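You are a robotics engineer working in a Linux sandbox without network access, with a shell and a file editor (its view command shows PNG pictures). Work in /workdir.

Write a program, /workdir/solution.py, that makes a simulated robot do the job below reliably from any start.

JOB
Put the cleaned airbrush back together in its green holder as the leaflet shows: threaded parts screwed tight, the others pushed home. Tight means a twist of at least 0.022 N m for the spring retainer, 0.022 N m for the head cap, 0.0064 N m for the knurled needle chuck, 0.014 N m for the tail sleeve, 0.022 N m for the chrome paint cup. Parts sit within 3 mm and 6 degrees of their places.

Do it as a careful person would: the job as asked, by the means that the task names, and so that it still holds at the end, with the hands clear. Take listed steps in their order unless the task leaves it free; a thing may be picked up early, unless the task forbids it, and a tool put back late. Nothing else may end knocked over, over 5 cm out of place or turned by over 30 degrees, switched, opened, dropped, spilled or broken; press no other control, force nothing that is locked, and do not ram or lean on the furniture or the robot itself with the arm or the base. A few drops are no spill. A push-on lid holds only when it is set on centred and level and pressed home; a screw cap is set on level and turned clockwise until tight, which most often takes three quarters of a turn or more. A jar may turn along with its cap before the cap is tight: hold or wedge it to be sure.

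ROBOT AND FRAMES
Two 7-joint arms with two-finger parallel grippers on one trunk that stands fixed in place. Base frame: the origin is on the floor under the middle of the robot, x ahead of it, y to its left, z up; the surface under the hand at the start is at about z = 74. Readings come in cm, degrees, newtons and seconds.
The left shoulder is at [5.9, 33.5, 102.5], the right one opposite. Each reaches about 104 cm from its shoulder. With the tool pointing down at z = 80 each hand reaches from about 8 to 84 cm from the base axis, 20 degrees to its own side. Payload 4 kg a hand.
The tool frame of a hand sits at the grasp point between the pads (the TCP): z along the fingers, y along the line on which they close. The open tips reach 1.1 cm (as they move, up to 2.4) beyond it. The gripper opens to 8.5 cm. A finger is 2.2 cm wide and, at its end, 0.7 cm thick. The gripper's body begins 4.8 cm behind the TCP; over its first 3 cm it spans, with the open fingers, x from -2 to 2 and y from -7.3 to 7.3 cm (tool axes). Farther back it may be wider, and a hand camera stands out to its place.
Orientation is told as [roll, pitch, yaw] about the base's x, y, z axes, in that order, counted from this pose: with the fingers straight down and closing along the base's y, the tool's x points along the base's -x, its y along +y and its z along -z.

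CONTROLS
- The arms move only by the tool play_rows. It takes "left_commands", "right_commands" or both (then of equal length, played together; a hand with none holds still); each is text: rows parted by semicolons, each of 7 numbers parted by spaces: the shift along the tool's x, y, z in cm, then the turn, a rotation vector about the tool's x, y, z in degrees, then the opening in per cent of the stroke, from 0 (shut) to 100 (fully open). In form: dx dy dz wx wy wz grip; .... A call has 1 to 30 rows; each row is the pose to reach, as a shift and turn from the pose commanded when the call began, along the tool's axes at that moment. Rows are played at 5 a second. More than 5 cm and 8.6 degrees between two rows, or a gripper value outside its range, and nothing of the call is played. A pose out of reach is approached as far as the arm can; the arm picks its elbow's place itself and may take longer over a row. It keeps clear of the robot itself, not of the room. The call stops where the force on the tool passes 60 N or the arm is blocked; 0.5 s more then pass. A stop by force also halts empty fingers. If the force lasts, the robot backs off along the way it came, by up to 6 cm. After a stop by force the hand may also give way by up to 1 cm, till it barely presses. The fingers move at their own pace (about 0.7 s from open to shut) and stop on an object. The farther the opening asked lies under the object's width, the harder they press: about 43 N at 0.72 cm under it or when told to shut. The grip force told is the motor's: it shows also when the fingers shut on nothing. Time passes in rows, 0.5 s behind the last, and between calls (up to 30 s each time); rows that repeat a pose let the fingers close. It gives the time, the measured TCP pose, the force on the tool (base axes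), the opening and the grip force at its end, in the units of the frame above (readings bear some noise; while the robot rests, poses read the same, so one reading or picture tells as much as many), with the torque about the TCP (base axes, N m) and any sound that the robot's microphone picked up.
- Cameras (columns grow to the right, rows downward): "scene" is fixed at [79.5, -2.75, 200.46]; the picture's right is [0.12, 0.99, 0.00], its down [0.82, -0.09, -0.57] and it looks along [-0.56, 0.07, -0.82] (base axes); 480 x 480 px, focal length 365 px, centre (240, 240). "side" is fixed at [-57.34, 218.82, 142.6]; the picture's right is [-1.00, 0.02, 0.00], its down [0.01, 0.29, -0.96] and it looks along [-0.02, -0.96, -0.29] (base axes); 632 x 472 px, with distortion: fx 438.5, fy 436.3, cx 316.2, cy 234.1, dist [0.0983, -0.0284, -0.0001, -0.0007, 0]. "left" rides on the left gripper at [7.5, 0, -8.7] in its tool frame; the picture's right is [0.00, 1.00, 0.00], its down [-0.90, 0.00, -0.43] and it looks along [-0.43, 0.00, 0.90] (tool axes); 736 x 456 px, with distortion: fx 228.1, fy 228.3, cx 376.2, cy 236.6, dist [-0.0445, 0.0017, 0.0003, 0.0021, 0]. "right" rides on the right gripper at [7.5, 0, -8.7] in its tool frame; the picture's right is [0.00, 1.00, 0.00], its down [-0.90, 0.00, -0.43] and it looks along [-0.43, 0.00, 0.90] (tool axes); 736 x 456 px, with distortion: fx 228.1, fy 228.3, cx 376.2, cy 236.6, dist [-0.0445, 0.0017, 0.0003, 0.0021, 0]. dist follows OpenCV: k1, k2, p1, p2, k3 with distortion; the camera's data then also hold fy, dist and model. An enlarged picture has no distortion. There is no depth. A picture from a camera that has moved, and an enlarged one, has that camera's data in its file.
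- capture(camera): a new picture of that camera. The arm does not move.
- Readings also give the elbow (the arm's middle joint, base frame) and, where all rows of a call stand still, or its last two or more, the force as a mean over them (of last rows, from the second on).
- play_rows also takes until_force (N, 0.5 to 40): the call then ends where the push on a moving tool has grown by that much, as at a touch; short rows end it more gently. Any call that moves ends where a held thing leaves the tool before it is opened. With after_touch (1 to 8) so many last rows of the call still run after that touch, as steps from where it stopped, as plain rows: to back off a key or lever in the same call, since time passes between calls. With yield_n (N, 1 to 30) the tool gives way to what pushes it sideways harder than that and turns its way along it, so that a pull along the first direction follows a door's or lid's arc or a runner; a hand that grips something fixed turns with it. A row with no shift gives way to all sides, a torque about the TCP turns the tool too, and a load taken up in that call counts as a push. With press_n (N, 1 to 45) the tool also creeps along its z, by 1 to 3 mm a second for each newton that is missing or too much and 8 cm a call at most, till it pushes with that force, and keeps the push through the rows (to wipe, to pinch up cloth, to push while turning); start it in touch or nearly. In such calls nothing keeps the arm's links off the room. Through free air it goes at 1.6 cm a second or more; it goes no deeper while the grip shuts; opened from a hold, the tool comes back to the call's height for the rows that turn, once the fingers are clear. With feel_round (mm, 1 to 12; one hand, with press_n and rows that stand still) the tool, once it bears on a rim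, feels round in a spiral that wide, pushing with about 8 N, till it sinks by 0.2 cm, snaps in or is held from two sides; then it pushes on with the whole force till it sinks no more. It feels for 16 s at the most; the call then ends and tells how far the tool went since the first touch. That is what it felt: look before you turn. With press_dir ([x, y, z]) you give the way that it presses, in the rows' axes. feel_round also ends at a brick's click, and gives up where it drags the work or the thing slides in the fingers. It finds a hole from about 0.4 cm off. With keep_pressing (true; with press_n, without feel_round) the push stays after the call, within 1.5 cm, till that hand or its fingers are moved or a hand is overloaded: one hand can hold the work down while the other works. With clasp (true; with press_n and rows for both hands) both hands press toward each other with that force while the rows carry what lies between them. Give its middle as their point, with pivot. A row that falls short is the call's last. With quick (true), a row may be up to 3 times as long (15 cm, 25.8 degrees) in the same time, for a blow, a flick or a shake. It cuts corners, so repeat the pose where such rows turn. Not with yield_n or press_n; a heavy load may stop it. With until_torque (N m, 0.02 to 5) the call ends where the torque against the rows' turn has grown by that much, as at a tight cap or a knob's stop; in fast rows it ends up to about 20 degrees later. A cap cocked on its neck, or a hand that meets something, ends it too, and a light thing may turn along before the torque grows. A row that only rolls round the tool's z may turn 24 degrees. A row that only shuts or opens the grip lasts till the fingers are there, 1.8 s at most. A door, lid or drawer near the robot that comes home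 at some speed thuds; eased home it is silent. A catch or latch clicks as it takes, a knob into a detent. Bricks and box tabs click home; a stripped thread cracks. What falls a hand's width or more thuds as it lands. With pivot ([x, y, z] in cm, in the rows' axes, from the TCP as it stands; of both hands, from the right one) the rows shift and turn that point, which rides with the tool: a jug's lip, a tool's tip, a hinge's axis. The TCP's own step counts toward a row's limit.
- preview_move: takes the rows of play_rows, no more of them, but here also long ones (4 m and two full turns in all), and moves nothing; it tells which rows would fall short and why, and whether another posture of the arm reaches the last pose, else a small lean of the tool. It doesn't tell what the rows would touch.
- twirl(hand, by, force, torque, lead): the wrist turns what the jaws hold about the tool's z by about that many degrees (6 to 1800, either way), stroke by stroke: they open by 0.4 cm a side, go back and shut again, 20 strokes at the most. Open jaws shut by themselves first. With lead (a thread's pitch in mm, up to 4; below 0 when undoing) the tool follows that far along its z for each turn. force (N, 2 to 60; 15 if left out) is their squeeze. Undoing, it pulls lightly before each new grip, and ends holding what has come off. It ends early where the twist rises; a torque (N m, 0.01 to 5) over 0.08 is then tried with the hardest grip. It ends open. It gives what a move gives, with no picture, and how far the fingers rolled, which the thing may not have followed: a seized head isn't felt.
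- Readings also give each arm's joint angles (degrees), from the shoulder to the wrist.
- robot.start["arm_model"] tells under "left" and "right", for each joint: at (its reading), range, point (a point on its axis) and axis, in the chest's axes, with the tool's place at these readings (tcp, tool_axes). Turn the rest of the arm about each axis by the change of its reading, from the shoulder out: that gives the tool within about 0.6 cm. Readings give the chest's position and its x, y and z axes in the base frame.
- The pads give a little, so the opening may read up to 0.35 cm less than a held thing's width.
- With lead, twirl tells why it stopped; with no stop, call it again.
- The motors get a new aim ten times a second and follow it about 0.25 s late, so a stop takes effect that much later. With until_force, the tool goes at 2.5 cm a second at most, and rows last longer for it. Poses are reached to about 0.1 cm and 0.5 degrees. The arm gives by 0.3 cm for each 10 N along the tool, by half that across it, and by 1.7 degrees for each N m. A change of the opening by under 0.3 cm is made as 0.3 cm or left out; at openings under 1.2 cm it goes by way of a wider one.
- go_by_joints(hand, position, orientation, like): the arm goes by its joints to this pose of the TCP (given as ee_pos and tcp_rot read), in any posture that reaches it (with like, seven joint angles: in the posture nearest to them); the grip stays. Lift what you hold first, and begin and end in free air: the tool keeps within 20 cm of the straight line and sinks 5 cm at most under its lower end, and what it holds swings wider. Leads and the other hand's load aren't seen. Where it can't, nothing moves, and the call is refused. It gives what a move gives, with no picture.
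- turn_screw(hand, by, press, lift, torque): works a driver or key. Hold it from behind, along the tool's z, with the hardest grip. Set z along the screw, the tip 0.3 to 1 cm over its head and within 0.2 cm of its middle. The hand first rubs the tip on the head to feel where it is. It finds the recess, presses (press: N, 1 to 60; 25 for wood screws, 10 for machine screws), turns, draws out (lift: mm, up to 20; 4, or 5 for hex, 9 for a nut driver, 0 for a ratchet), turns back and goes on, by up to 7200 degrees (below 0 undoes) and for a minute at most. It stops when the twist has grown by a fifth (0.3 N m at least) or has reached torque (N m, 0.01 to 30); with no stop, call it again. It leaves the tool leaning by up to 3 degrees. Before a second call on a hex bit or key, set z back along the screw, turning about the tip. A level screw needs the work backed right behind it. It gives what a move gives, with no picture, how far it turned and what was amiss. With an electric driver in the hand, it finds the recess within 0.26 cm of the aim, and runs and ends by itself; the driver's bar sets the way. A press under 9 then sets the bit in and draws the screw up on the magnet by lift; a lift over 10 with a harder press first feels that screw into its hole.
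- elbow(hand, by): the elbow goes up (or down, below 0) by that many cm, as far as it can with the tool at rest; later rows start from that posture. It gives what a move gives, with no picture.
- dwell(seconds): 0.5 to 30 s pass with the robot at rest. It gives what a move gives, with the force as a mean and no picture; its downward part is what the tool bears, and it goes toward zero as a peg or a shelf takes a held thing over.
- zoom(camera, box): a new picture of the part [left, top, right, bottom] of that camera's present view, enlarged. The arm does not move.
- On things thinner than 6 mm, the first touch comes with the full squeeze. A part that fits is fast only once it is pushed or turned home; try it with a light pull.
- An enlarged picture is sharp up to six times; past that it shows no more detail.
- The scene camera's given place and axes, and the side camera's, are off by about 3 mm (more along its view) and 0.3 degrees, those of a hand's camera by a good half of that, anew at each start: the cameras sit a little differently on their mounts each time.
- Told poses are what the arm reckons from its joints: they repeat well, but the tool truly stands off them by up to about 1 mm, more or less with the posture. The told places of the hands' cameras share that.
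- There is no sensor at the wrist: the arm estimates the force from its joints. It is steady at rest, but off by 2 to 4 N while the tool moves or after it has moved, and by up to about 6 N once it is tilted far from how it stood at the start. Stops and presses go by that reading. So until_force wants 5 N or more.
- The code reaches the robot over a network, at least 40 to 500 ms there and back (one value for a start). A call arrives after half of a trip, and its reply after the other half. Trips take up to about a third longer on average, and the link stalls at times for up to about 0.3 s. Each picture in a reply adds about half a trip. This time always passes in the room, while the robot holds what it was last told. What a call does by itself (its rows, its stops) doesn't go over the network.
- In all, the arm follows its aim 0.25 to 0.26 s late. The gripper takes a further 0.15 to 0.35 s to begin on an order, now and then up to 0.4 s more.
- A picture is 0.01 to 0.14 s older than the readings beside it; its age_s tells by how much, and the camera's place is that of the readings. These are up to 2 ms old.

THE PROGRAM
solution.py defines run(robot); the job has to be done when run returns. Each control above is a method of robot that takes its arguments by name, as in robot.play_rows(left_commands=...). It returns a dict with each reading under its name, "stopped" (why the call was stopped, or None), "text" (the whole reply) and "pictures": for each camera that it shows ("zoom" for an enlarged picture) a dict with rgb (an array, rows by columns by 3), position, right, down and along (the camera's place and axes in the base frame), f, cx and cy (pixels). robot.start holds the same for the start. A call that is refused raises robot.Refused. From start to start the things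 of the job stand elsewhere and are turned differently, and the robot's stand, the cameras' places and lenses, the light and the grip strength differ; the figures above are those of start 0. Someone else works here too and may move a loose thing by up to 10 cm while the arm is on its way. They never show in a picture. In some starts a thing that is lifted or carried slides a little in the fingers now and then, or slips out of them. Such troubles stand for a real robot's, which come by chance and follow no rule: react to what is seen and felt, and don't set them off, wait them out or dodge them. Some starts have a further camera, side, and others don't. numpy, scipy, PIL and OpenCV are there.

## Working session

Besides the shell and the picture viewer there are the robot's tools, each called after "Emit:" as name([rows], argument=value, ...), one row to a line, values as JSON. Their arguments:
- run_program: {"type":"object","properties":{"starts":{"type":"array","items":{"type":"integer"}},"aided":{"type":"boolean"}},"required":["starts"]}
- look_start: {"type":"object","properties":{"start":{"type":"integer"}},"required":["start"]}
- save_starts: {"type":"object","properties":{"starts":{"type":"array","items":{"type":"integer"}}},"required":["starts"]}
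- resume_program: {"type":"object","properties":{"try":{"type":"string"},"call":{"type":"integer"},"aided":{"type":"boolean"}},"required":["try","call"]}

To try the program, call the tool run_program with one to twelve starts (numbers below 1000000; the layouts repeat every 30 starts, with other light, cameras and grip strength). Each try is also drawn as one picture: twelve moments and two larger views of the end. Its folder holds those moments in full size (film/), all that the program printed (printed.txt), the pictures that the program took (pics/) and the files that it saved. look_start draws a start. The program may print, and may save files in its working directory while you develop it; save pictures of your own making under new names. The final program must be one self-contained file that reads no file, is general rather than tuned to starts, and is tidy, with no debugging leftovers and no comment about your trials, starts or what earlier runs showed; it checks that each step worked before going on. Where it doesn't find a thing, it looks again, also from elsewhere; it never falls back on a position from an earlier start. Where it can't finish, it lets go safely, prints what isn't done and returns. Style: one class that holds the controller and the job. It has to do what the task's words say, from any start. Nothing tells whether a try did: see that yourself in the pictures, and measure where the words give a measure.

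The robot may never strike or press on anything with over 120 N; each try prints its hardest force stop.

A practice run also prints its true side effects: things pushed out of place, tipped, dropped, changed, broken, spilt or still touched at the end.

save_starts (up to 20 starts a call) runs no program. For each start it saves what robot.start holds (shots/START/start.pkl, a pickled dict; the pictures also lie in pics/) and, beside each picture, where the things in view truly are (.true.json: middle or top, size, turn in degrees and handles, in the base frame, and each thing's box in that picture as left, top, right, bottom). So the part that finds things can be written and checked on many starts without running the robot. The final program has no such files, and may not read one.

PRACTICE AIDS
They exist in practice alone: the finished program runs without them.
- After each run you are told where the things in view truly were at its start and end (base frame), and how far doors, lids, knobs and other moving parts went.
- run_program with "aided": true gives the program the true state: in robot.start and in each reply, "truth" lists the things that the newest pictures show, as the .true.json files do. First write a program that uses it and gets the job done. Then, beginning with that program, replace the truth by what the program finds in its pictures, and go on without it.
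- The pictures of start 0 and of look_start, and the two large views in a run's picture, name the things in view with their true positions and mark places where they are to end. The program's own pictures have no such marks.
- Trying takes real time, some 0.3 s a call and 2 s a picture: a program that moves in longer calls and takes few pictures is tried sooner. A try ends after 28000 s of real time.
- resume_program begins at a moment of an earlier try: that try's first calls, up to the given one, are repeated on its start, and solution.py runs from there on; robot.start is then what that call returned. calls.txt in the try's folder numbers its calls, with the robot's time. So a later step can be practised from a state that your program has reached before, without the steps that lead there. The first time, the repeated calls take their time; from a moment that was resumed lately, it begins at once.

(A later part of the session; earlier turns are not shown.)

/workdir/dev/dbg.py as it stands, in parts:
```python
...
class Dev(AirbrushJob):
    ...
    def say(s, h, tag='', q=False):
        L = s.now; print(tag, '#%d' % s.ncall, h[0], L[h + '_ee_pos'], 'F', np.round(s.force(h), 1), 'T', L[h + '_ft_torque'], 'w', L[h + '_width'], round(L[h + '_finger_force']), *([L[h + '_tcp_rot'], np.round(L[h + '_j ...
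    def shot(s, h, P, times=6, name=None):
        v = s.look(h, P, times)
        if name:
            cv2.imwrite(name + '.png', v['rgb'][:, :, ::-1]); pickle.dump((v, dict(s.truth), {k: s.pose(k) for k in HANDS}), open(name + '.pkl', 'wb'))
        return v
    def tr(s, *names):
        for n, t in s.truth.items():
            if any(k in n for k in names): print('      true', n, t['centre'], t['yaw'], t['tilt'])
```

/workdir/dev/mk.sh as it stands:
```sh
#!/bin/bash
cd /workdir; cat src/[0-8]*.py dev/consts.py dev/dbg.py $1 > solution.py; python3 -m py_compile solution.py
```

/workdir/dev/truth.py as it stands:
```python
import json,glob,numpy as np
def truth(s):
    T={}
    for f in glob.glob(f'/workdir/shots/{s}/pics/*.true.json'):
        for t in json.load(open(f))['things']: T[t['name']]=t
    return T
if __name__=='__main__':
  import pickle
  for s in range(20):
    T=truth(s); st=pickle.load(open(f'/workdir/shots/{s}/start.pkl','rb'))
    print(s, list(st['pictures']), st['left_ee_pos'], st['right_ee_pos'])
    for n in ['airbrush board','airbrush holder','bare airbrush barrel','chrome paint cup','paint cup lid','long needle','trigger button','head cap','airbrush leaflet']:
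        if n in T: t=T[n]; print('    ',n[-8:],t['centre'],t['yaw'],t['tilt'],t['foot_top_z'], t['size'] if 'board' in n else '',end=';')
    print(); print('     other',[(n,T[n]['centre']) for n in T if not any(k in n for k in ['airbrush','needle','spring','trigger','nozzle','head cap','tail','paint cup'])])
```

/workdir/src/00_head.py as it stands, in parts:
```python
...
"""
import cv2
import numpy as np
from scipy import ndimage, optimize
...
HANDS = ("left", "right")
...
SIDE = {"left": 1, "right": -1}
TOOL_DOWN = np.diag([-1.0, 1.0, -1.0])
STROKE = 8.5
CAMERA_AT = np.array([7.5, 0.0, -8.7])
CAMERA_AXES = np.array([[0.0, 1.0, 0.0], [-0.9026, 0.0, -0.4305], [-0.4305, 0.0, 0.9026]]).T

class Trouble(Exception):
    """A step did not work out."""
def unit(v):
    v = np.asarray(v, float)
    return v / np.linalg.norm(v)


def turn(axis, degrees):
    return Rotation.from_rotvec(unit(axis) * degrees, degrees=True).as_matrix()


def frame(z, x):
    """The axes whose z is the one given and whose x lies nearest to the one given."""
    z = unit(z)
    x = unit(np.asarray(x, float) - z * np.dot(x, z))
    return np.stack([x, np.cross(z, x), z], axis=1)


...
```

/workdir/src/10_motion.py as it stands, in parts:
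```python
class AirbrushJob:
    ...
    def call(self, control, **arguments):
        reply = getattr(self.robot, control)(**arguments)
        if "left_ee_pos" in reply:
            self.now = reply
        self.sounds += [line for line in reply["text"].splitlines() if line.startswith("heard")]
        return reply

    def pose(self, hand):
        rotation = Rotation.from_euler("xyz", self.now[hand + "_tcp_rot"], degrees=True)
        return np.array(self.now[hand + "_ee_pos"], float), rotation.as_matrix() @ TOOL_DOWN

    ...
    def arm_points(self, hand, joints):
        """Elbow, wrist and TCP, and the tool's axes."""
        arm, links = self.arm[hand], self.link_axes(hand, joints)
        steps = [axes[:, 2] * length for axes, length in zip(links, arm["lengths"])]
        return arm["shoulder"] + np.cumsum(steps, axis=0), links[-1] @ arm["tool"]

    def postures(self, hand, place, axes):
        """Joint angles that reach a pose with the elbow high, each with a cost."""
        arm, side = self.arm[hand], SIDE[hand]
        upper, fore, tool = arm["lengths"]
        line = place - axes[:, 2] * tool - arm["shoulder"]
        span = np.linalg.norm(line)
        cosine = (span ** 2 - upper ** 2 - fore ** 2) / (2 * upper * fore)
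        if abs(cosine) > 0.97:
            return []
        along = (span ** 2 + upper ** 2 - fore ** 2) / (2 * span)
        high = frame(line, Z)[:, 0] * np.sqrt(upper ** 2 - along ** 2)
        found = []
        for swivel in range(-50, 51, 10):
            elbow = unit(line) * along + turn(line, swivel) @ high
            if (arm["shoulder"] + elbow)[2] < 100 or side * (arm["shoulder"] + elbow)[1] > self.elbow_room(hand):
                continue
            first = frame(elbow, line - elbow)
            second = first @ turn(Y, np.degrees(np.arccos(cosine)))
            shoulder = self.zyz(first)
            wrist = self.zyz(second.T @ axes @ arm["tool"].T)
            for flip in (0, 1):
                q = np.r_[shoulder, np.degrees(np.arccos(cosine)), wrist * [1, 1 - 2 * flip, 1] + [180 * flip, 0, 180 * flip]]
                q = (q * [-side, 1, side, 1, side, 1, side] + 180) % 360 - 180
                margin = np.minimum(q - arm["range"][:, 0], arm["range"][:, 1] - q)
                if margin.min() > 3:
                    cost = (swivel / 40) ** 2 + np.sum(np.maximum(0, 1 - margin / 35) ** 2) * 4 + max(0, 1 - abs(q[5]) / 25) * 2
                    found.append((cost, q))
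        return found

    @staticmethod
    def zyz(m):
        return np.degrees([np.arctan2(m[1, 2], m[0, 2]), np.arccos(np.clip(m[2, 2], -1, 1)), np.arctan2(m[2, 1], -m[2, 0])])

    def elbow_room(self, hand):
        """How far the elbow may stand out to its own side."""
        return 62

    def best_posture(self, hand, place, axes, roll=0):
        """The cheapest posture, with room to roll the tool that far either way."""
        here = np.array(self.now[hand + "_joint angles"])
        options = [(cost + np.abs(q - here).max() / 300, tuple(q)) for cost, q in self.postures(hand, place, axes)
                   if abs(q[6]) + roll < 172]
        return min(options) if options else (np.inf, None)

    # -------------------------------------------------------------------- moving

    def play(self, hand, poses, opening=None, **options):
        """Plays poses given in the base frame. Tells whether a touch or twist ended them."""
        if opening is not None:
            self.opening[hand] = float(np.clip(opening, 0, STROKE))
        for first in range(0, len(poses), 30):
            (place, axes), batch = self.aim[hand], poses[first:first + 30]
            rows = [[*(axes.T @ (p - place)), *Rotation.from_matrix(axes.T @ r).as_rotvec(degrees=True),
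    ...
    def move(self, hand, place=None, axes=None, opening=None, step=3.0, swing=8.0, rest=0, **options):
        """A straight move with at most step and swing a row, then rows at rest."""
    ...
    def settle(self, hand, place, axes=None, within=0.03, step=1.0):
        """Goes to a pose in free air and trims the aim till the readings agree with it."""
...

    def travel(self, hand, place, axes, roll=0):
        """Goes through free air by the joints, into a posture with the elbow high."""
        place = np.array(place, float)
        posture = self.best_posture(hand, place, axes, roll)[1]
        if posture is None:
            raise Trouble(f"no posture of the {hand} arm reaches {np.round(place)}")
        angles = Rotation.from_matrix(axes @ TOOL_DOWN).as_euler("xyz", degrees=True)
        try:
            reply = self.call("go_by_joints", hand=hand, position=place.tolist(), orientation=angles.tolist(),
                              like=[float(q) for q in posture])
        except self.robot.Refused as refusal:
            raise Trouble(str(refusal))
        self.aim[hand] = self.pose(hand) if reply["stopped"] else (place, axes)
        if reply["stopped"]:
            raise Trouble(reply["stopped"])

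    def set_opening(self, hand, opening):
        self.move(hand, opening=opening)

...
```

```bash
cd /workdir; python3 - <<'E'
import sys,pickle; sys.path.insert(0,'dev')
from truth import truth
for s in range(20):
    T=truth(s); st=pickle.load(open(f'shots/{s}/start.pkl','rb'))
    b=T['airbrush board']; g=lambda n:(T[n]['centre'],T[n]['tilt']) if n in T else None
    print(s,b['centre'],b['yaw'],'hold',T.get('airbrush holder',{}).get('yaw'),'cup',g('chrome paint cup'),'lid',g('paint cup lid'),st['chest position'])
E
python3 - <<'E'
import glob,os
os.chdir('/workdir')
exec(''.join(open(f).read() for f in sorted(glob.glob('src/[0-8]*.py'))+['dev/consts.py','dev/dbg.py']))
r=types.SimpleNamespace(start=pickle.load(open('shots/0/start.pkl','rb'))); j=Dev(r); print(j.arm)
E
```

```text
{'left': {'shoulder': array([  5.94,  33.52, 102.49]), 'lengths': array([42.08, 31.44, 30.95]), 'range': array([[-175.,  175.],
       [-126.,  126.],
       [-175.,  175.],
       [   2.,  145.],
       [-175.,  175.],
       [-117.,  117.],
       [-175.,  175.]]), 'tool': array([[-1., -0.,  0.],
       [ 0., -1.,  0.],
       [ 0.,  0.,  1.]])}, 'right': {'shoulder': array([  6.31, -33.45, 102.49]), 'lengths': array([42.08, 31.44, 30.95]), 'range': array([[-175.,  175.],
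       [-126.,  126.],
       [-175.,  175.],
       [   2.,  145.],
       [-175.,  175.],
       [-117.,  117.],
       [-175.,  175.]]), 'tool': array([[-1.,  0., -0.],
       [-0., -1.,  0.],
       [-0.,  0.,  1.]])}}Traceback (most recent call last):
  File "<stdin>", line 5, in <module>
KeyError: 'airbrush board'
```

```bash
cd /workdir; python3 - <<'E'
import sys,pickle; sys.path.insert(0,'dev')
from truth import truth
for s in range(20):
    T=truth(s); st=pickle.load(open(f'shots/{s}/start.pkl','rb'))
    g=lambda n:(T[n]['centre'],T[n]['yaw'],T[n]['tilt']) if n in T else None
    print(s,g('airbrush board'),'ret',g('spring retainer'),'hold',g('airbrush holder'),'cup',g('chrome paint cup'),'lid',g('paint cup lid'))
E
```

```text
0 None ret ([32.5, -25.0, 76.9], -90.0, 0) hold ([44.7, -6.0, 78.5], -172.0, 0) cup ([27.1, -8.5, 75.4], -174.0, 94) lid ([30.4, 20.1, 75.8], -154.0, 0)
1 ([40.0, 3.5, 76.7], -91.0, 0) ret ([30.0, -14.7, 76.9], -91.0, 0) hold ([41.8, 2.0, 78.5], -165.0, 0) cup ([37.7, 16.9, 76.0], -126.0, 69) lid ([27.6, 16.8, 75.8], -146.0, 0)
2 ([46.6, -3.7, 76.7], -90.0, 0) ret ([37.2, -22.2, 76.9], -90.0, 0) hold ([50.2, -6.7, 78.5], -44.0, 0) cup ([58.8, 8.6, 76.0], -101.0, 69) lid ([55.4, 16.6, 75.8], -109.0, 0)
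3 ([42.0, 8.5, 76.7], -90.0, 0) ret ([32.5, -10.0, 76.9], -90.0, 0) hold ([46.3, 8.5, 78.5], 168.0, 0) cup ([29.6, 1.4, 76.0], 19.0, 69) lid ([25.8, 16.4, 75.4], -92.0, 90)
4 ([42.0, -6.5, 76.7], -90.0, 0) ret ([32.5, -25.0, 76.9], -90.0, 0) hold ([47.1, -6.1, 78.5], 28.0, 0) cup ([29.7, 16.6, 76.0], 140.0, 69) lid ([25.0, 8.0, 75.0], 67.0, 128)
5 ([52.0, -6.5, 76.7], -90.0, 0) ret ([42.5, -25.0, 76.9], -90.0, 0) hold ([54.7, -6.9, 78.5], -68.0, 0) cup ([59.6, 6.7, 76.0], -111.0, 69) lid ([46.7, 14.0, 76.0], -154.0, 16)
6 ([49.8, 5.6, 76.7], -90.0, 0) ret ([40.4, -12.9, 76.9], -90.0, 0) hold ([51.7, 3.7, 78.5], -45.0, 0) cup ([44.2, 29.3, 76.0], -107.0, 69) lid ([39.5, -1.6, 75.8], 20.0, 0)
7 ([42.0, -11.5, 76.7], -90.0, 0) ret ([32.5, -30.0, 76.9], -90.0, 0) hold ([43.0, -11.5, 78.5], -90.0, 0) cup ([41.3, 6.8, 76.0], 75.0, 69) lid ([53.5, -14.4, 75.8], -143.0, 0)
8 None ret ([32.5, -20.0, 76.9], -90.0, 0) hold ([43.0, -1.5, 78.5], -90.0, 0) cup ([33.0, 20.6, 76.0], 16.0, 69) lid ([53.9, -0.5, 75.8], 91.0, 0)
9 ([52.0, -1.5, 76.7], -90.0, 0) ret ([42.5, -20.0, 76.9], -90.0, 0) hold ([57.5, -2.3, 78.5], 45.0, 0) cup ([63.6, 13.4, 76.0], 162.0, 69) lid ([38.2, 8.4, 75.8], -136.0, 0)
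10 ([42.0, -1.5, 76.7], -90.0, 0) ret ([32.5, -20.0, 76.9], -90.0, 0) hold ([45.8, -3.1, 78.5], 93.0, 0) cup ([37.7, 23.9, 76.0], 126.0, 69) lid ([24.1, 12.6, 74.9], 173.0, 180)
11 ([50.4, -3.2, 76.7], -91.0, 0) ret ([40.5, -21.5, 76.9], -91.0, 0) hold ([50.1, 0.1, 78.5], 179.0, 0) cup ([47.6, 9.7, 76.0], -129.0, 69) lid ([50.5, 18.0, 75.8], -80.0, 0)
12 ([52.0, -6.5, 76.7], -90.0, 0) ret ([42.5, -25.0, 76.9], -90.0, 0) hold ([55.8, -5.3, 78.5], -131.0, 0) cup ([39.3, -17.9, 76.0], -36.0, 69) lid ([38.5, 3.2, 75.8], 173.0, 0)
13 ([41.4, 4.3, 76.7], -89.0, 0) ret ([32.2, -14.3, 76.9], -89.0, 0) hold ([42.4, 4.4, 78.5], -89.0, 0) cup ([48.3, 22.2, 76.0], 26.0, 69) lid ([29.1, 19.1, 75.8], -178.0, 0)
14 ([41.0, -0.6, 76.7], -88.0, 0) ret ([32.0, -19.3, 76.9], -88.0, 0) hold ([47.7, 1.3, 78.5], -30.0, 0) cup ([39.0, 17.4, 76.0], 142.0, 69) lid ([28.8, 23.0, 75.8], 25.0, 0)
15 ([47.0, 3.5, 76.7], -90.0, 0) ret ([37.5, -15.0, 76.9], -90.0, 0) hold ([47.7, 1.7, 78.5], 14.0, 0) cup ([55.9, 26.4, 76.0], 136.0, 69) lid ([57.9, -3.3, 75.8], -144.0, 0)
16 ([40.2, -10.3, 76.7], -93.0, 0) ret ([29.9, -28.4, 76.9], -93.0, 0) hold ([42.8, -8.8, 78.5], 132.0, 0) cup ([49.9, -18.3, 76.0], 134.0, 69) lid ([51.1, 12.4, 75.8], -57.0, 0)
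17 ([52.0, 3.5, 76.7], -90.0, 0) ret ([42.5, -15.0, 76.9], -90.0, 0) hold ([54.3, 1.2, 78.5], -168.0, 0) cup ([58.9, 23.7, 76.0], 168.0, 69) lid ([51.1, 25.2, 75.8], 50.0, 0)
18 ([56.9, 0.6, 76.7], -90.0, 0) ret ([47.3, -17.9, 76.9], -90.0, 0) hold ([59.4, 1.1, 78.5], -77.0, 0) cup ([64.4, 21.3, 76.0], -170.0, 69) lid ([53.6, 18.4, 75.8], -17.0, 0)
19 ([45.9, 1.6, 76.7], -89.0, 0) ret ([36.8, -17.1, 76.9], -89.0, 0) hold ([50.7, 3.8, 78.5], -39.0, 0) cup ([36.0, 22.7, 76.0], 104.0, 69) lid ([33.1, 9.3, 75.8], -10.0, 0)
```

```bash
cd /workdir; python3 - <<'E'
import re
s=open('src/10_motion.py').read()
a=s.index('    def postures(self'); b=s.index('    # -------------------------------------------------------------------- moving')
s=s[:a]+'''    def postures(self, hand, place, axes):
        """Joint angles that reach a pose with the elbow high and the wrist bent back, each with a cost.

        With the wrist bent back, a level hand has its camera on top in the middle of the last joint's range.
        """
        arm, side = self.arm[hand], SIDE[hand]
        upper, fore, tool = arm["lengths"]
        line = place - axes[:, 2] * tool - arm["shoulder"]
        span = np.linalg.norm(line)
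        cosine = (span ** 2 - upper ** 2 - fore ** 2) / (2 * upper * fore)
        if abs(cosine) > 0.97:
            return []
        along = (span ** 2 + upper ** 2 - fore ** 2) / (2 * span)
        high = frame(line, Z)[:, 0] * np.sqrt(upper ** 2 - along ** 2)
        found = []
        for swivel in range(-60, 61, 5):
            elbow = unit(line) * along + turn(line, swivel) @ high
            if (arm["shoulder"] + elbow)[2] < 100 or side * (arm["shoulder"] + elbow)[1] > ELBOW_ROOM:
                continue
            first = frame(elbow, line - elbow)
            second = first @ turn(Y, np.degrees(np.arccos(cosine)))
            wrist = self.zyz(second.T @ axes @ arm["tool"].T) * [1, -1, 1] + [180, 0, 180]
            q = np.r_[self.zyz(first), np.degrees(np.arccos(cosine)), wrist]
            q = (q * [-side, 1, side, 1, side, 1, side] + 180) % 360 - 180
            margin = np.minimum(q - arm["range"][:, 0], arm["range"][:, 1] - q)
            if margin.min() > 1 and side * q[4] < 0:
                cost = (swivel / 40) ** 2 + np.sum(np.maximum(0, 1 - margin / 35) ** 2) * 4 + max(0, 1 + q[5] / 25) * 2
                found.append((cost, q))
        return found

    @staticmethod
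    def zyz(m):
        return np.degrees([np.arctan2(m[1, 2], m[0, 2]), np.arccos(np.clip(m[2, 2], -1, 1)), np.arctan2(m[2, 1], -m[2, 0])])

    def joints(self, hand):
        return np.array(self.now[hand + "_joint angles"], float)

    def best_posture(self, hand, place, axes, roll=0):
        """The cheapest posture, with room to roll the tool that far either way."""
        options = [(cost + np.abs(q - self.joints(hand)).max() / 300, tuple(q))
                   for cost, q in self.postures(hand, place, axes) if abs(q[6]) + roll < 172]
        return min(options) if options else (np.inf, None)

'''+s[b:]
a=s.index('    def travel(self'); b=s.index('    def set_opening')
s=s[:a]+'''    def hop(self, hand, posture, pose=None):
        """One move by the joints into a posture."""
        points, axes = self.arm_points(hand, posture)
        place, axes = pose or (points[2], axes)
        with warnings.catch_warnings():
            warnings.simplefilter("ignore")
            angles = Rotation.from_matrix(axes @ TOOL_DOWN).as_euler("xyz", degrees=True)
        try:
            reply = self.call("go_by_joints", hand=hand, position=place.tolist(), orientation=angles.tolist(),
                              like=[float(q) for q in posture])
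        except self.robot.Refused as refusal:
            raise Trouble(str(refusal))
        self.aim[hand] = self.pose(hand) if reply["stopped"] else (place, axes)
        if reply["stopped"]:
            raise Trouble(reply["stopped"])

    def travel(self, hand, place, axes, roll=0, splits=2):
        """Goes through free air by the joints, by way of the middle where the tool would sag or stray."""
        place = np.array(place, float)
        posture = self.best_posture(hand, place, axes, roll)[1]
        if posture is None:
            raise Trouble(f"no posture of the {hand} arm reaches {np.round(place)}")
        (start, start_axes), here = self.pose(hand), self.joints(hand)
        shares = np.linspace(0, 1, 9)[:, None]
        path = np.array([self.arm_points(hand, q)[0][2] for q in here + (posture - here) * shares])
        stray = np.linalg.norm(path - start - (place - start) * shares, axis=1).max()
        if splits and (stray > 12 or path[:, 2].min() < min(start[2], place[2]) - 2.5):
            halfway = self.arm_points(hand, (here + posture) / 2)[1]
            self.travel(hand, (start + place) / 2, halfway, splits=splits - 1)
            self.travel(hand, place, axes, roll, splits - 1)
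        else:
            self.hop(hand, posture, (place, axes))

    def bend_wrist_back(self, hand):
        """Straightens the wrist high above the table and bends it the other way."""
        place, axes = np.array([36.0, 24.0 * SIDE[hand], 104.0]), TOOL_DOWN
        back = np.array(self.best_posture(hand, place, axes)[1])
        ahead = back * [1, 1, 1, 1, 1, -1, 1] + np.array([0, 0, 0, 0, 180, 0, 180]) * SIDE[hand]
        ahead[6] = np.clip((ahead[6] + 180) % 360 - 180, -165, 165)
        if self.joints(hand)[5] > 0:
            self.hop(hand, ahead)
            self.hop(hand, np.r_[ahead[:5], 25, ahead[6]])
            self.hop(hand, np.r_[back[:5], -25, back[6]])
        self.hop(hand, back, (place, axes))

'''+s[b:]
open('src/10_motion.py','w').write(s)
s=open('src/00_head.py').read()
s=s.replace('import cv2\n','import warnings\n\nimport cv2\n').replace('STROKE = 8.5\n','STROKE = 8.5\nELBOW_ROOM = 60\n')
open('src/00_head.py','w').write(s)
E
cat > dev/k1.py <<'E'
import glob
exec(''.join(open(f).read() for f in sorted(glob.glob('src/[0-8]*.py'))+['dev/consts.py','dev/dbg.py']))
r=types.SimpleNamespace(start=pickle.load(open('shots/0/start.pkl','rb'))); j=Dev(r)
np.set_printoptions(precision=0)
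for h in HANDS:
  sd=SIDE[h]
  for P,R in [((36,24*sd,104),TOOL_DOWN),((38,20*sd,85),frame(-sd*Y,Z)),((33,10*sd,84),frame(-Z,-sd*Y)),((29.9,28.4*sd,79.4),frame(-Z,-sd*Y)),((29.9,28.4*sd,79.4),TOOL_DOWN)]:
    c,q=j.best_posture(h,np.array(P,float),R); print(h,P,c,np.array(q), j.arm_points(h,q)[0][:2].ravel() if q else None)
E
python3 dev/k1.py
```

```text
left (36, 24, 104) 2.2044812305939403 [ -53.   27. -101.  106. -153.  -81.  -53.] [ 17.  49. 140.  36.  24. 135.]
left (38, 20, 85) inf None None
left (33, 10, 84) 3.0683871557925055 [  18.   28.  -31.  120. -157.  -38. -155.] [ 25.  28. 140.  33.  10. 115.]
left (29.9, 28.4, 79.4) 5.175351514015587 [  -5.   26.  -23.  142. -145.  -17. -139.] [ 24.  35. 140.  30.  28. 110.]
left (29.9, 28.4, 79.4) 4.487086288542564 [ -19.   29.  -41.  142. -126.  -24.  -70.] [ 26.  40. 139.  30.  28. 110.]
right (36, -24, 104) 2.166027009014633 [ 89.  27. 102. 106. 153. -81.  18.] [  7. -14. 140.  36. -24. 135.]
right (38, -20, 85) 0.64403877890777 [-33.  71.  -5. 116. 121. -83.   3.] [ 40. -55. 116.  38. -51.  85.]
right (33, -10, 84) 1.3666530630201228 [ 76.  32.  48. 120. 144. -43. -94.] [ 12. -12. 138.  33. -10. 115.]
right (29.9, -28.4, 79.4) 4.447452588194888 [ 43.  29.  42. 143. 125. -24. -43.] [ 21. -19. 139.  30. -28. 110.]
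right (29.9, -28.4, 79.4) 4.600733125848257 [ 43.  29.  42. 143. 125. -24.  47.] [ 21. -19. 139.  30. -28. 110.]
```

```bash
cd /workdir; sed -i 's/if margin.min() > 1 and side \* q\[4\] < 0:/if margin.min() > 1 and q[4] > 0:/; s/+ np.array(\[0, 0, 0, 0, 180, 0, 180\]) \* SIDE\[hand\]/- [0, 0, 0, 0, 180, 0, 180]/' src/10_motion.py; python3 dev/k1.py
cat > dev/e1.py <<'E'
def run(robot):
    j = Dev(robot); L, R = 'left', 'right'
    j.move(R, [36, -20, 100], opening=2)
    j.bend_wrist_back(R); j.say(R, 'flipped', 1)
    j.bend_wrist_back(L); j.say(L, 'flipped', 1)
    j.travel(L, [40, 25, 100], frame(-Z, -Y)); j.say(L, 'wait', 1)
    j.travel(R, [39.5, -23, 97], frame(-Z, Y)); j.say(R, 'above', 1)
    j.move(R, [39.5, -23, 86]); j.settle(R, [39.5, -23, 80.7]); j.say(R, 'down', 1); j.shot(R, [39.5, -23, 78], 6, 'a_pick'); j.set_opening(R, 0); j.say(R, 'gripped')
    j.move(R, [39.5, -23, 83], step=0.5); j.move(R, [39.5, -23, 97]); j.say(R, 'up', 1)
    W = frame(Y, Z)
    j.travel(R, [35, -24, 95], W, 80); j.say(R, 'level', 1)
    j.move(R, [33, -24, 88]); j.say(R, 'level', 1); print(j.now['right_elbow'])
    j.travel(L, [33, -7.0, 97], frame(-Z, -Y)); j.say(L, 'above', 1); j.move(L, [33, -9.3, 88], opening=3); j.settle(L, [33, -9.3, 83.9]); j.say(L, 'steady'); j.set_opening(L, 0); j.say(L, 'steady', 1)
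    j.settle(R, [33, -19.1, 82.05]); j.say(R, 'in line', 1); print(j.now['right_elbow'])
    j.shot(R, [33, -13, 82], 6, 'c_line_r'); j.shot(L, [33, -13.5, 82], 5, 'd_line_l'); j.tr('barrel', 'tube')
    for a in (40, -40):
        j.settle(R, [33, -19.1, 82.05], turn(Y, a) @ W); j.say(R, 'rolled', 1)
        j.shot(R, [33, -13, 82], 6, f'e_line_r{a}'); j.shot(L, [33, -13.5, 82], 5, f'f_line_l{a}'); j.tr('barrel', 'tube')
    j.settle(R, [33, -19.1, 82.05], W); j.say(R, 'back', 1); print(j.now['right_elbow'])
E
dev/mk.sh dev/e1.py
```

```text
left (36, 24, 104) 2.0908062182296376 [ 88.  27. 101. 106. 153. -81.  18.] [  6.  14. 140.  36.  24. 135.]
left (38, 20, 85) 0.6480847749309002 [-32.  71.  -5. 115. 120. -83.   3.] [ 40.  55. 116.  38.  51.  85.]
left (33, 10, 84) 1.5530399453702508 [ 75.  33.  48. 120. 144. -43. -94.] [ 12.  12. 138.  33.  10. 115.]
left (29.9, 28.4, 79.4) 4.402178707420822 [ 43.  29.  41. 142. 126. -24. -44.] [ 21.  19. 139.  30.  28. 110.]
left (29.9, 28.4, 79.4) 4.156942170846608 [ 43.  29.  41. 142. 126. -24.  46.] [ 21.  19. 139.  30.  28. 110.]
right (36, -24, 104) 2.166027009014633 [ 89.  27. 102. 106. 153. -81.  18.] [  7. -14. 140.  36. -24. 135.]
right (38, -20, 85) 0.64403877890777 [-33.  71.  -5. 116. 121. -83.   3.] [ 40. -55. 116.  38. -51.  85.]
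right (33, -10, 84) 1.3666530630201228 [ 76.  32.  48. 120. 144. -43. -94.] [ 12. -12. 138.  33. -10. 115.]
right (29.9, -28.4, 79.4) 4.447452588194888 [ 43.  29.  42. 143. 125. -24. -43.] [ 21. -19. 139.  30. -28. 110.]
right (29.9, -28.4, 79.4) 4.600733125848257 [ 43.  29.  42. 143. 125. -24.  47.] [ 21. -19. 139.  30. -28. 110.]
```

Emit:
resume_program(try="runs/012_start7", call=115, aided=true)

```text
start 7: the program crashed; ended at 326 s after 39 calls; force stops 1, the hardest at 73 N; side effects: ab body is still touched; ab retainer is still touched; picture: runs/014_start7/film.png
truly, at the start (base frame, cm): airbrush holder middle [43.0, -11.5, 78.5], turned -90.0 degrees; bare airbrush barrel middle [32.7, -11.8, 75.5], turned 0.0 degrees; return spring middle [46.5, -23.0, 77.0], turned -90.0 degrees; trigger button middle [32.5, -23.0, 77.1], turned -90.0 degrees; needle tube middle [39.5, -23.0, 77.1], turned -90.0 degrees; spring retainer middle [32.5, -30.0, 76.9], turned -90.0 degrees; brass nozzle middle [36.0, 0.0, 77.3], turned -90.0 degrees; head cap middle [44.0, 0.0, 77.2], turned -90.0 degrees; long needle middle [39.5, -36.9, 80.8], turned -90.0 degrees; knurled needle chuck middle [39.5, -30.0, 77.1], turned -90.0 degrees; tail sleeve middle [46.5, -30.0, 77.7], turned -90.0 degrees; chrome paint cup middle [41.3, 6.8, 76.0], turned 75.0 degrees; paint cup lid middle [53.5, -14.4, 75.8], turned -143.0 degrees; airbrush board middle [42.0, -11.5, 76.7], turned -90.0 degrees; airbrush leaflet middle [70.2, -2.8, 87.3], turned -98.0 degrees; orange t-shirt middle [67.3, -65.2, 77.6], its own corners (two of the hem, then the upper outer ends) [[67.8, -73.1, 74.5], [66.9, -65.9, 74.5], [77.1, -60.2, 74.5], [59.6, -70.7, 74.5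]], the middle of its top edge [69.6, -56.8, 74.9], 21% lying open
truly, at the end (base frame, cm): airbrush holder middle [33.1, -9.8, 78.5], turned -90.0 degrees; bare airbrush barrel middle [33.0, -9.3, 80.8], turned 86.0 degrees; return spring middle [46.5, -23.0, 77.0], turned -90.0 degrees; trigger button middle [33.0, -9.5, 83.5], turned -91.0 degrees; needle tube middle [30.8, -17.7, 75.2], turned -126.0 degrees; spring retainer middle [32.6, -29.9, 76.9], turned -89.0 degrees; brass nozzle middle [36.0, 0.0, 77.3], turned -90.0 degrees; head cap middle [44.0, 0.0, 77.2], turned -90.0 degrees; long needle middle [39.5, -36.9, 80.8], turned -90.0 degrees; knurled needle chuck middle [39.5, -30.0, 77.1], turned -90.0 degrees; tail sleeve middle [46.5, -30.0, 77.7], turned -90.0 degrees; chrome paint cup middle [41.3, 6.9, 76.1], turned 75.0 degrees; paint cup lid middle [53.5, -14.4, 75.8], turned -143.0 degrees; airbrush board middle [42.0, -11.5, 76.7], turned -90.0 degrees; airbrush leaflet middle [70.2, -2.8, 87.3], turned -98.0 degrees
2. 108. 151. -76. -67.]
above #11 r [39.47, -23.01, 96.98] F [-1.6  0.3  0.1] T [0.0, -0.44, 0.08] w 2.05 0 [-0.2, -0.1, -90.0] [ 76.  27.  84. 111. 152. -69. -72.]
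down #18 r [39.49, -23.01, 80.69] F [-1.2  0.8 -1.5] T [-0.23, -0.26, -0.03] w 2.05 0 [0.2, -0.2, -89.9] [ 58.  41.  61. 125. 127. -46. -52.]
gripped #20 r [39.56, -23.03, 80.68] F [-0.3  1.3 -1.3] T [-0.45, -0.53, -0.05] w 0.43 41
up #22 r [39.47, -23.03, 97.05] F [-0.4  0.8 -1.4] T [-0.33, -0.2, 0.06] w 0.37 39 [0.2, 0.0, -90.0] [ 76.  26.  83. 111. 152. -68. -73.]
level #25 r [35.0, -23.98, 95.02] F [-5.3 -0.4  2.8] T [-0.41, -0.2, -0.93] w 0.37 40 [-157.9, 90.0, 112.0] [-45.  56. -11. 121. 130. -85.  -8.]
level #26 r [32.99, -24.01, 87.93] F [-5.  -1.5  2.5] T [-0.38, -0.14, -0.75] w 0.37 40 [-166.2, 90.0, 103.8] [-46.  68.  -9. 120. 132. -79.  -0.]
[32.51, -61.39, 118.6]
above #27 l [33.02, -7.04, 97.0] F [1.4 0.9 0.8] T [-0.01, 0.19, -0.09] w 8.53 0 [0.0, -0.3, 90.0] [  90.   36.   58.   86.  149.  -75. -119.]
steady #33 l [32.99, -9.29, 83.92] F [0.  0.2 0.2] T [0.04, -0.09, -0.03] w 3.04 0
steady #34 l [33.0, -9.3, 83.92] F [0.1 0.1 0.2] T [0.02, -0.08, -0.04] w 1.27 44 [0.1, 0.1, 90.0] [  87.   47.   51.   93.  139.  -60. -113.]
   >> 39 stopped in row 3 (right hand): the force on the tool passed its limit at 73 N (the readings are from after the stop); the commanded pose is now the measured one
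Traceback (most recent call last):
  File "solution.py", line 335, in run
    j.settle(R, [33, -19.1, 82.05]); j.say(R, 'in line', 1); print(j.now['right_elbow'])
    ~~~~~~~~^^^^^^^^^^^^^^^^^^^^^^^
  File "solution.py", line 200, in settle
    self.move(hand, aim + 0.7 * (place - at), Rotation.from_rotvec(slant.as_rotvec() * 0.7).as_matrix() @ aim_axes, rest=2)
    ~~~~~~~~~^^^^^^^^^^^^^^^^^^^^^^^^^^^^^^^^^^^^^^^^^^^^^^^^^^^^^^^^^^^^^^^^^^^^^^^^^^^^^^^^^^^^^^^^^^^^^^^^^^^^^^^^^^^^^^
  File "solution.py", line 187, in move
    return self.play(hand, poses, opening, **options)
           ~~~~~~~~~^^^^^^^^^^^^^^^^^^^^^^^^^^^^^^^^^
  File "solution.py", line 173, in play
    raise Trouble(reply["stopped"])
<run_path>.Trouble: stopped in row 3 (right hand): the force on the tool passed its limit at 73 N (the readings are from after the stop); the commanded pose is now the measured one
```

View /workdir/runs/014_start7/film.png

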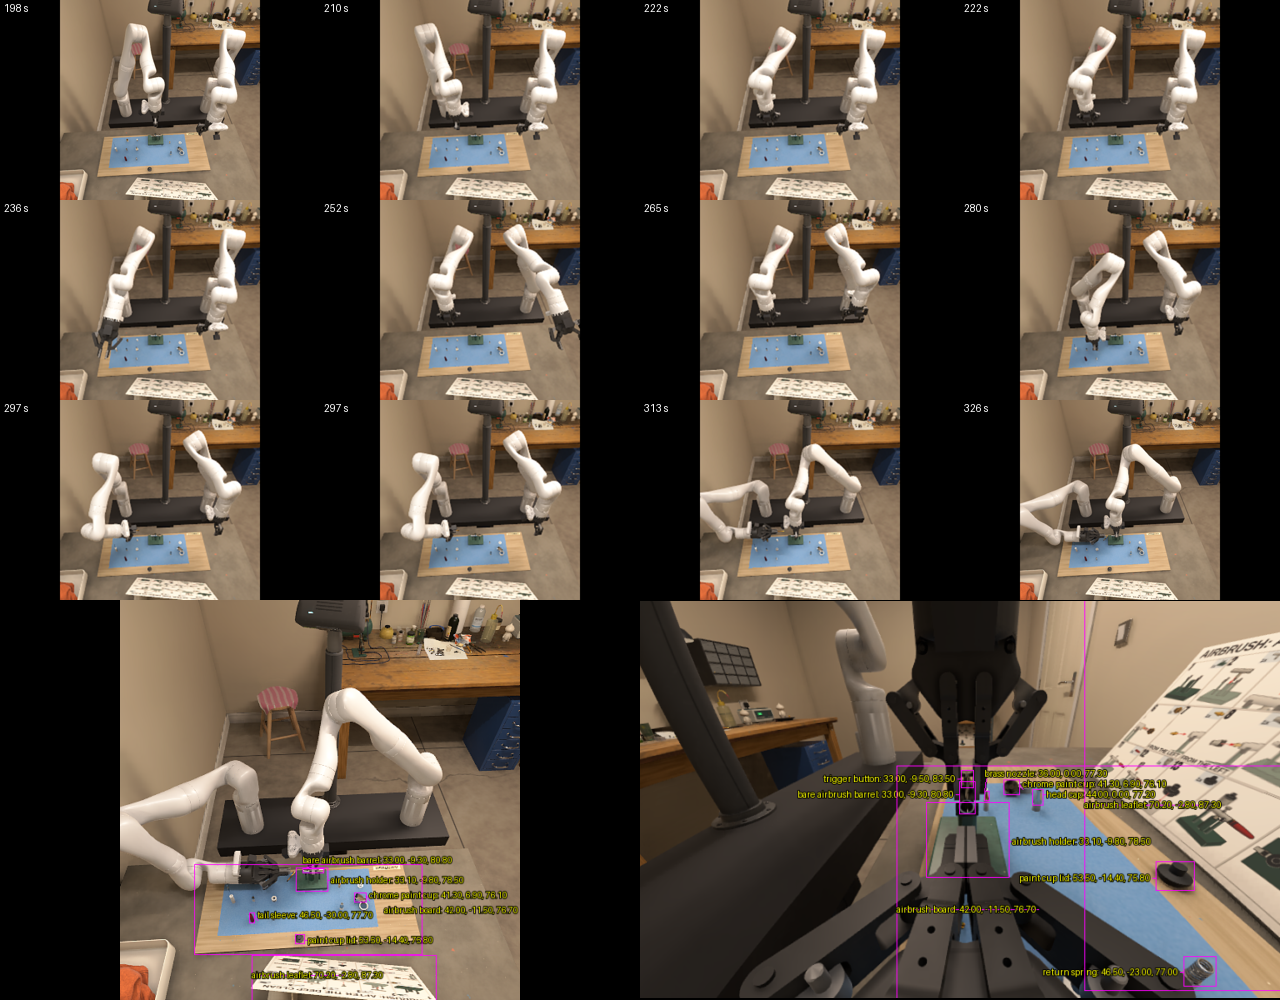

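```bash
cd /workdir; head -12 runs/014_start7/printed.txt; ls runs/014_start7/film; tail -42 runs/014_start7/calls.txt | tr '\n' ';'
```

```text
flipped #5 r [35.98, -24.04, 103.95] F [-2.2  1.1 -1.1] T [-0.22, -0.37, 0.0] w 2.05 0 [-0.1, -0.2, 0.2] [ 93.  25. 106. 108. 156. -80.  19.]
flipped #9 l [35.99, 24.0, 104.02] F [ 0.8 -0.2 -0.1] T [0.24, 0.11, -0.26] w 8.53 0 [-0.1, -0.1, -0.1] [ 93.  25. 106. 108. 156. -80.  19.]
wait #10 l [39.99, 24.99, 100.01] F [-0.5  0.2  1.8] T [0.22, -0.1, -0.12] w 8.53 0 [0.1, -0.3, 90.2] [ 76.  29.  92. 108. 151. -76. -67.]
above #11 r [39.47, -23.01, 96.98] F [-1.6  0.3  0.1] T [0.0, -0.44, 0.08] w 2.05 0 [-0.2, -0.1, -90.0] [ 76.  27.  84. 111. 152. -69. -72.]
down #18 r [39.49, -23.01, 80.69] F [-1.2  0.8 -1.5] T [-0.23, -0.26, -0.03] w 2.05 0 [0.2, -0.2, -89.9] [ 58.  41.  61. 125. 127. -46. -52.]
gripped #20 r [39.56, -23.03, 80.68] F [-0.3  1.3 -1.3] T [-0.45, -0.53, -0.05] w 0.43 41
up #22 r [39.47, -23.03, 97.05] F [-0.4  0.8 -1.4] T [-0.33, -0.2, 0.06] w 0.37 39 [0.2, 0.0, -90.0] [ 76.  26.  83. 111. 152. -68. -73.]
level #25 r [35.0, -23.98, 95.02] F [-5.3 -0.4  2.8] T [-0.41, -0.2, -0.93] w 0.37 40 [-157.9, 90.0, 112.0] [-45.  56. -11. 121. 130. -85.  -8.]
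level #26 r [32.99, -24.01, 87.93] F [-5.  -1.5  2.5] T [-0.38, -0.14, -0.75] w 0.37 40 [-166.2, 90.0, 103.8] [-46.  68.  -9. 120. 132. -79.  -0.]
[32.51, -61.39, 118.6]
above #27 l [33.02, -7.04, 97.0] F [1.4 0.9 0.8] T [-0.01, 0.19, -0.09] w 8.53 0 [0.0, -0.3, 90.0] [  90.   36.   58.   86.  149.  -75. -119.]
steady #33 l [32.99, -9.29, 83.92] F [0.  0.2 0.2] T [0.04, -0.09, -0.03] w 3.04 0
00_198s.png
01_210s.png
02_222s.png
03_222s.png
04_236s.png
05_252s.png
06_265s.png
07_280s.png
08_297s.png
09_297s.png
10_313s.png
11_326s.png
113 197.9 s play_rows;114 198.2 s zoom;115 208.3 s go_by_joints;116 209.9 s play_rows;117 222.2 s go_by_joints;118 226.0 s go_by_joints;119 236.0 s go_by_joints;120 239.8 s go_by_joints;121 247.8 s go_by_joints;122 251.6 s go_by_joints;123 261.8 s go_by_joints;124 265.5 s go_by_joints;125 270.8 s go_by_joints;126 276.4 s go_by_joints;127 277.9 s play_rows;128 280.3 s play_rows;129 281.6 s play_rows;130 283.0 s play_rows;131 284.6 s play_rows;132 285.9 s play_rows;133 287.3 s play_rows;134 287.6 s zoom;135 289.1 s play_rows;136 290.9 s play_rows;137 292.6 s play_rows;138 296.7 s go_by_joints;139 299.1 s go_by_joints;140 302.0 s go_by_joints;141 303.3 s play_rows;142 306.9 s go_by_joints;143 308.5 s play_rows;144 310.7 s play_rows;145 312.1 s play_rows;146 313.5 s play_rows;147 314.9 s play_rows;148 316.3 s play_rows;149 317.8 s play_rows;150 320.6 s play_rows;151 322.0 s play_rows;152 323.4 s play_rows;153 324.7 s play_rows;154 326.0 s play_rows;
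```

```bash
cd /workdir; cat > dev/e1.py <<'E'
def run(robot):
    j = Dev(robot); L, R = 'left', 'right'; j.opening = {L: 0, R: 0}
    W = frame(Y, Z)
    def s(t): j.say(R, t, 1); print('        elbow', j.now['right_elbow'])
    s('start')
    for k in range(3): j.move(R, rest=5); s('rest')
    for P in ([33,-23,87],[33,-22,86],[33,-21,85],[33,-20,84],[33,-19.5,83]):
        j.move(R, P, W, step=1); s('go')
    for k in range(3): j.move(R, rest=5); s('rest')
    j.call('elbow', hand=R, by=8); s('elbow')
    for k in range(3): j.move(R, rest=5); s('rest')
    for k in range(3):
        j.move(R, [33,-20.5,83], step=0.3); j.move(R, [33,-19.5,83], step=0.3); s('to and fro')
E
dev/mk.sh dev/e1.py
```

```text
(no output)
```

Emit:
resume_program(try="runs/014_start7", call=149, aided=true)

```text
start 7: the program ran to its end; ended at 353 s after 21 calls; force stops 0; side effects: ab body is still touched; ab trigger is still touched; ab tube is still touched; picture: runs/015_start7/film.png
truly, at the start (base frame, cm): airbrush holder middle [43.0, -11.5, 78.5], turned -90.0 degrees; bare airbrush barrel middle [32.7, -11.8, 75.5], turned 0.0 degrees; return spring middle [46.5, -23.0, 77.0], turned -90.0 degrees; trigger button middle [32.5, -23.0, 77.1], turned -90.0 degrees; needle tube middle [39.5, -23.0, 77.1], turned -90.0 degrees; spring retainer middle [32.5, -30.0, 76.9], turned -90.0 degrees; brass nozzle middle [36.0, 0.0, 77.3], turned -90.0 degrees; head cap middle [44.0, 0.0, 77.2], turned -90.0 degrees; long needle middle [39.5, -36.9, 80.8], turned -90.0 degrees; knurled needle chuck middle [39.5, -30.0, 77.1], turned -90.0 degrees; tail sleeve middle [46.5, -30.0, 77.7], turned -90.0 degrees; chrome paint cup middle [41.3, 6.8,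 76.0], turned 75.0 degrees; paint cup lid middle [53.5, -14.4, 75.8], turned -143.0 degrees; airbrush board middle [42.0, -11.5, 76.7], turned -90.0 degrees; airbrush leaflet middle [70.2, -2.8, 87.3], turned -98.0 degrees; orange t-shirt middle [67.3, -65.2, 77.6], its own corners (two of the hem, then the upper outer ends) [[67.8, -73.1, 74.5], [66.9, -65.9, 74.5], [77.1, -60.2, 74.5], [59.6, -70.7, 74.5]], the middle of its top edge [69.6, -56.8, 74.9], 21% lying open
truly, at the end (base frame, cm): airbrush holder middle [33.1, -9.9, 78.5], turned -90.0 degrees; bare airbrush barrel middle [33.0, -9.4, 80.6], turned 165.0 degrees; return spring middle [46.5, -23.0, 77.0], turned -90.0 degrees; trigger button middle [33.0, -9.9, 83.3], turned -91.0 degrees; needle tube middle [33.0, -15.9, 83.1], turned 70.0 degrees; spring retainer middle [32.5, -30.0, 76.9], turned -90.0 degrees; head cap middle [44.0, 0.0, 77.2], turned -90.0 degrees; long needle middle [39.5, -36.9, 80.8], turned -90.0 degrees; knurled needle chuck middle [39.5, -30.0, 77.1], turned -90.0 degrees; tail sleeve middle [46.5, -30.0, 77.7], turned -90.0 degrees; chrome paint cup middle [41.3, 6.9, 76.1], turned 75.0 degrees; paint cup lid middle [53.5, -14.4, 75.8], turned -143.0 degrees; airbrush board middle [42.0, -11.5, 76.7], turned -90.0 degrees; airbrush leaflet middle [70.2, -2.8, 87.3], turned -98.0 degrees
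-40.3] [-44.  71. -10. 121. 130. -75.   3.]
        elbow [34.0, -61.2, 116.29]
go #6 r [32.97, -20.99, 84.97] F [-4.6 -1.1  2.8] T [-0.31, -0.32, -0.85] w 0.43 41 [58.2, 90.0, -31.7] [-44.  73. -10. 121. 129. -74.   4.]
        elbow [34.69, -61.1, 114.99]
go #7 r [33.03, -19.98, 84.04] F [-5.1 -1.   2.7] T [-0.41, -0.42, -0.67] w 0.43 41 [44.5, 90.0, -45.5] [-43.  74. -11. 121. 128. -72.   5.]
        elbow [35.38, -60.9, 113.82]
go #8 r [32.98, -19.49, 82.99] F [-3.3 -0.4  2.7] T [-0.48, -0.25, -0.63] w 0.43 41 [39.7, 90.0, -50.2] [-42.  76. -11. 120. 127. -71.   6.]
        elbow [35.8, -60.91, 112.59]
rest #9 r [32.99, -19.5, 83.01] F [-3.3 -0.4  2.7] T [-0.48, -0.27, -0.63] w 0.43 41 [39.7, 90.0, -50.2] [-42.  76. -11. 120. 127. -71.   6.]
        elbow [35.8, -60.91, 112.59]
rest #10 r [32.99, -19.5, 83.01] F [-3.2 -0.4  2.7] T [-0.48, -0.27, -0.61] w 0.43 41 [39.1, 90.0, -50.8] [-42.  76. -11. 120. 127. -71.   6.]
        elbow [35.8, -60.91, 112.59]
rest #11 r [32.99, -19.5, 83.01] F [-3.2 -0.4  2.7] T [-0.5, -0.25, -0.61] w 0.43 41 [39.4, 90.0, -50.5] [-42.  76. -11. 120. 127. -71.   6.]
        elbow [35.8, -60.91, 112.59]
   >> 12 right hand out of reach, approached as far as the arm can: row 1
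elbow #12 r [33.0, -19.53, 82.94] F [-4.7 -1.9  2.3] T [-0.21, -0.18, -0.85] w 0.43 41 [49.8, 90.0, -40.1] [-38.  76.  -6. 120. 125. -76.  10.]
        elbow [37.79, -58.5, 113.0]
rest #13 r [33.0, -19.53, 82.95] F [-4.7 -1.8  2.3] T [-0.22, -0.17, -0.84] w 0.43 41 [57.5, 90.0, -32.5] [-38.  76.  -6. 120. 125. -76.  10.]
        elbow [37.79, -58.5, 113.0]
rest #14 r [33.0, -19.54, 82.95] F [-4.8 -1.9  2.3] T [-0.2, -0.17, -0.86] w 0.43 41 [56.8, 90.0, -33.2] [-38.  76.  -6. 120. 125. -76.  10.]
        elbow [37.79, -58.5, 113.0]
rest #15 r [33.0, -19.54, 82.95] F [-4.8 -1.9  2.3] T [-0.22, -0.17, -0.86] w 0.43 40 [56.5, 90.0, -33.4] [-38.  76.  -6. 120. 125. -76.  10.]
        elbow [37.79, -58.5, 113.0]
to and fro #17 r [32.99, -19.45, 83.0] F [-6.  -1.8  2.8] T [-0.24, -0.29, -0.93] w 0.43 41 [46.4, 90.0, -43.6] [-38.  76.  -6. 120. 125. -76.  10.]
        elbow [37.8, -58.5, 113.1]
to and fro #19 r [33.01, -19.46, 82.96] F [-5.9 -1.   2. ] T [-0.24, -0.31, -1.01] w 0.43 41 [48.5, 90.0, -41.4] [-38.  76.  -6. 120. 125. -76.  10.]
        elbow [37.81, -58.5, 112.99]
to and fro #21 r [32.98, -19.47, 82.94] F [-4.9 -2.   3. ] T [-0.27, -0.19, -0.85] w 0.43 40 [50.4, 90.0, -39.6] [-38.  76.  -6. 120. 125. -76.  10.]
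        elbow [37.79, -58.51, 113.0]
```

```bash
cd /workdir; cat > dev/e1.py <<'E'
def run(robot):
    j = Dev(robot); L, R = 'left', 'right'; j.opening = {L: 0, R: 0}
    W = frame(Y, Z)
    def s(t): j.say(R, t, 1); print('        elbow', j.now['right_elbow'])
    try:
        j.move(R, [33, -19.1, 82.05], W, step=1, rest=2); s('one move')
        j.shot(R, [33, -13, 82], 2, 'c_line_r'); j.shot(L, [33, -13.5, 82], 2, 'd_line_l'); j.tr('barrel', 'tube')
        for k in range(2):
            j.move(R, rest=2); s('rest')
    finally:
        s('end')
E
dev/mk.sh dev/e1.py
```

```text
(no output)
```

Emit:
resume_program(try="runs/014_start7", call=149, aided=true)

```text
start 7: the program ran to its end; ended at 324 s after 5 calls; force stops 0; side effects: ab body is still touched; ab trigger is still touched; ab tube is still touched; ab retainer is still touched; picture: runs/016_start7/film.png
truly, at the start (base frame, cm): airbrush holder middle [43.0, -11.5, 78.5], turned -90.0 degrees; bare airbrush barrel middle [32.7, -11.8, 75.5], turned 0.0 degrees; return spring middle [46.5, -23.0, 77.0], turned -90.0 degrees; trigger button middle [32.5, -23.0, 77.1], turned -90.0 degrees; needle tube middle [39.5, -23.0, 77.1], turned -90.0 degrees; spring retainer middle [32.5, -30.0, 76.9], turned -90.0 degrees; brass nozzle middle [36.0, 0.0, 77.3], turned -90.0 degrees; head cap middle [44.0, 0.0, 77.2], turned -90.0 degrees; long needle middle [39.5, -36.9, 80.8], turned -90.0 degrees; knurled needle chuck middle [39.5, -30.0, 77.1], turned -90.0 degrees; tail sleeve middle [46.5, -30.0, 77.7], turned -90.0 degrees; chrome paint cup middle [41.3, 6.8, 76.0], turned 75.0 degrees; paint cup lid middle [53.5, -14.4, 75.8], turned -143.0 degrees; airbrush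 board middle [42.0, -11.5, 76.7], turned -90.0 degrees; airbrush leaflet middle [70.2, -2.8, 87.3], turned -98.0 degrees; orange t-shirt middle [67.3, -65.2, 77.6], its own corners (two of the hem, then the upper outer ends) [[67.8, -73.1, 74.5], [66.9, -65.9, 74.5], [77.1, -60.2, 74.5], [59.6, -70.7, 74.5]], the middle of its top edge [69.6, -56.8, 74.9], 21% lying open
truly, at the end (base frame, cm): airbrush holder middle [33.1, -9.8, 78.5], turned -90.0 degrees; bare airbrush barrel middle [33.0, -9.4, 80.6], turned 172.0 degrees; return spring middle [46.5, -23.0, 77.0], turned -90.0 degrees; trigger button middle [33.0, -9.9, 83.3], turned -91.0 degrees; needle tube middle [33.0, -15.7, 82.3], turned -89.0 degrees; head cap middle [44.0, 0.0, 77.2], turned -90.0 degrees; tail sleeve middle [46.5, -30.0, 77.7], turned -90.0 degrees; chrome paint cup middle [41.3, 6.9, 76.1], turned 75.0 degrees; paint cup lid middle [53.5, -14.4, 75.8], turned -143.0 degrees; airbrush board middle [42.0, -11.5, 76.7], turned -90.0 degrees; airbrush leaflet middle [70.2, -2.8, 87.3], turned -98.0 degrees
one move #1 r [33.02, -19.28, 82.32] F [-4.6 -8.  14.5] T [-1.86, -0.45, -0.59] w 0.43 41 [1.0, 87.2, -89.1] [-42.  75. -11. 121. 126. -69.   7.]
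        elbow [36.0, -60.5, 113.4]
      true bare airbrush barrel [33.0, -9.4, 80.6] 172.0 90
      true needle tube [33.0, -15.7, 82.3] -90.0 88
rest #4 r [33.02, -19.28, 82.33] F [-4.4 -8.1 14.6] T [-1.88, -0.47, -0.61] w 0.43 41 [1.0, 87.3, -89.1] [-42.  75. -11. 121. 126. -69.   7.]
        elbow [36.0, -60.5, 113.4]
rest #5 r [33.02, -19.28, 82.33] F [-4.4 -8.1 14.6] T [-1.86, -0.46, -0.61] w 0.43 41 [0.9, 87.2, -89.2] [-42.  75. -11. 121. 126. -69.   6.]
        elbow [36.0, -60.5, 113.4]
end #5 r [33.02, -19.28, 82.33] F [-4.4 -8.1 14.6] T [-1.86, -0.46, -0.61] w 0.43 41 [0.9, 87.2, -89.2] [-42.  75. -11. 121. 126. -69.   6.]
        elbow [36.0, -60.5, 113.4]
```

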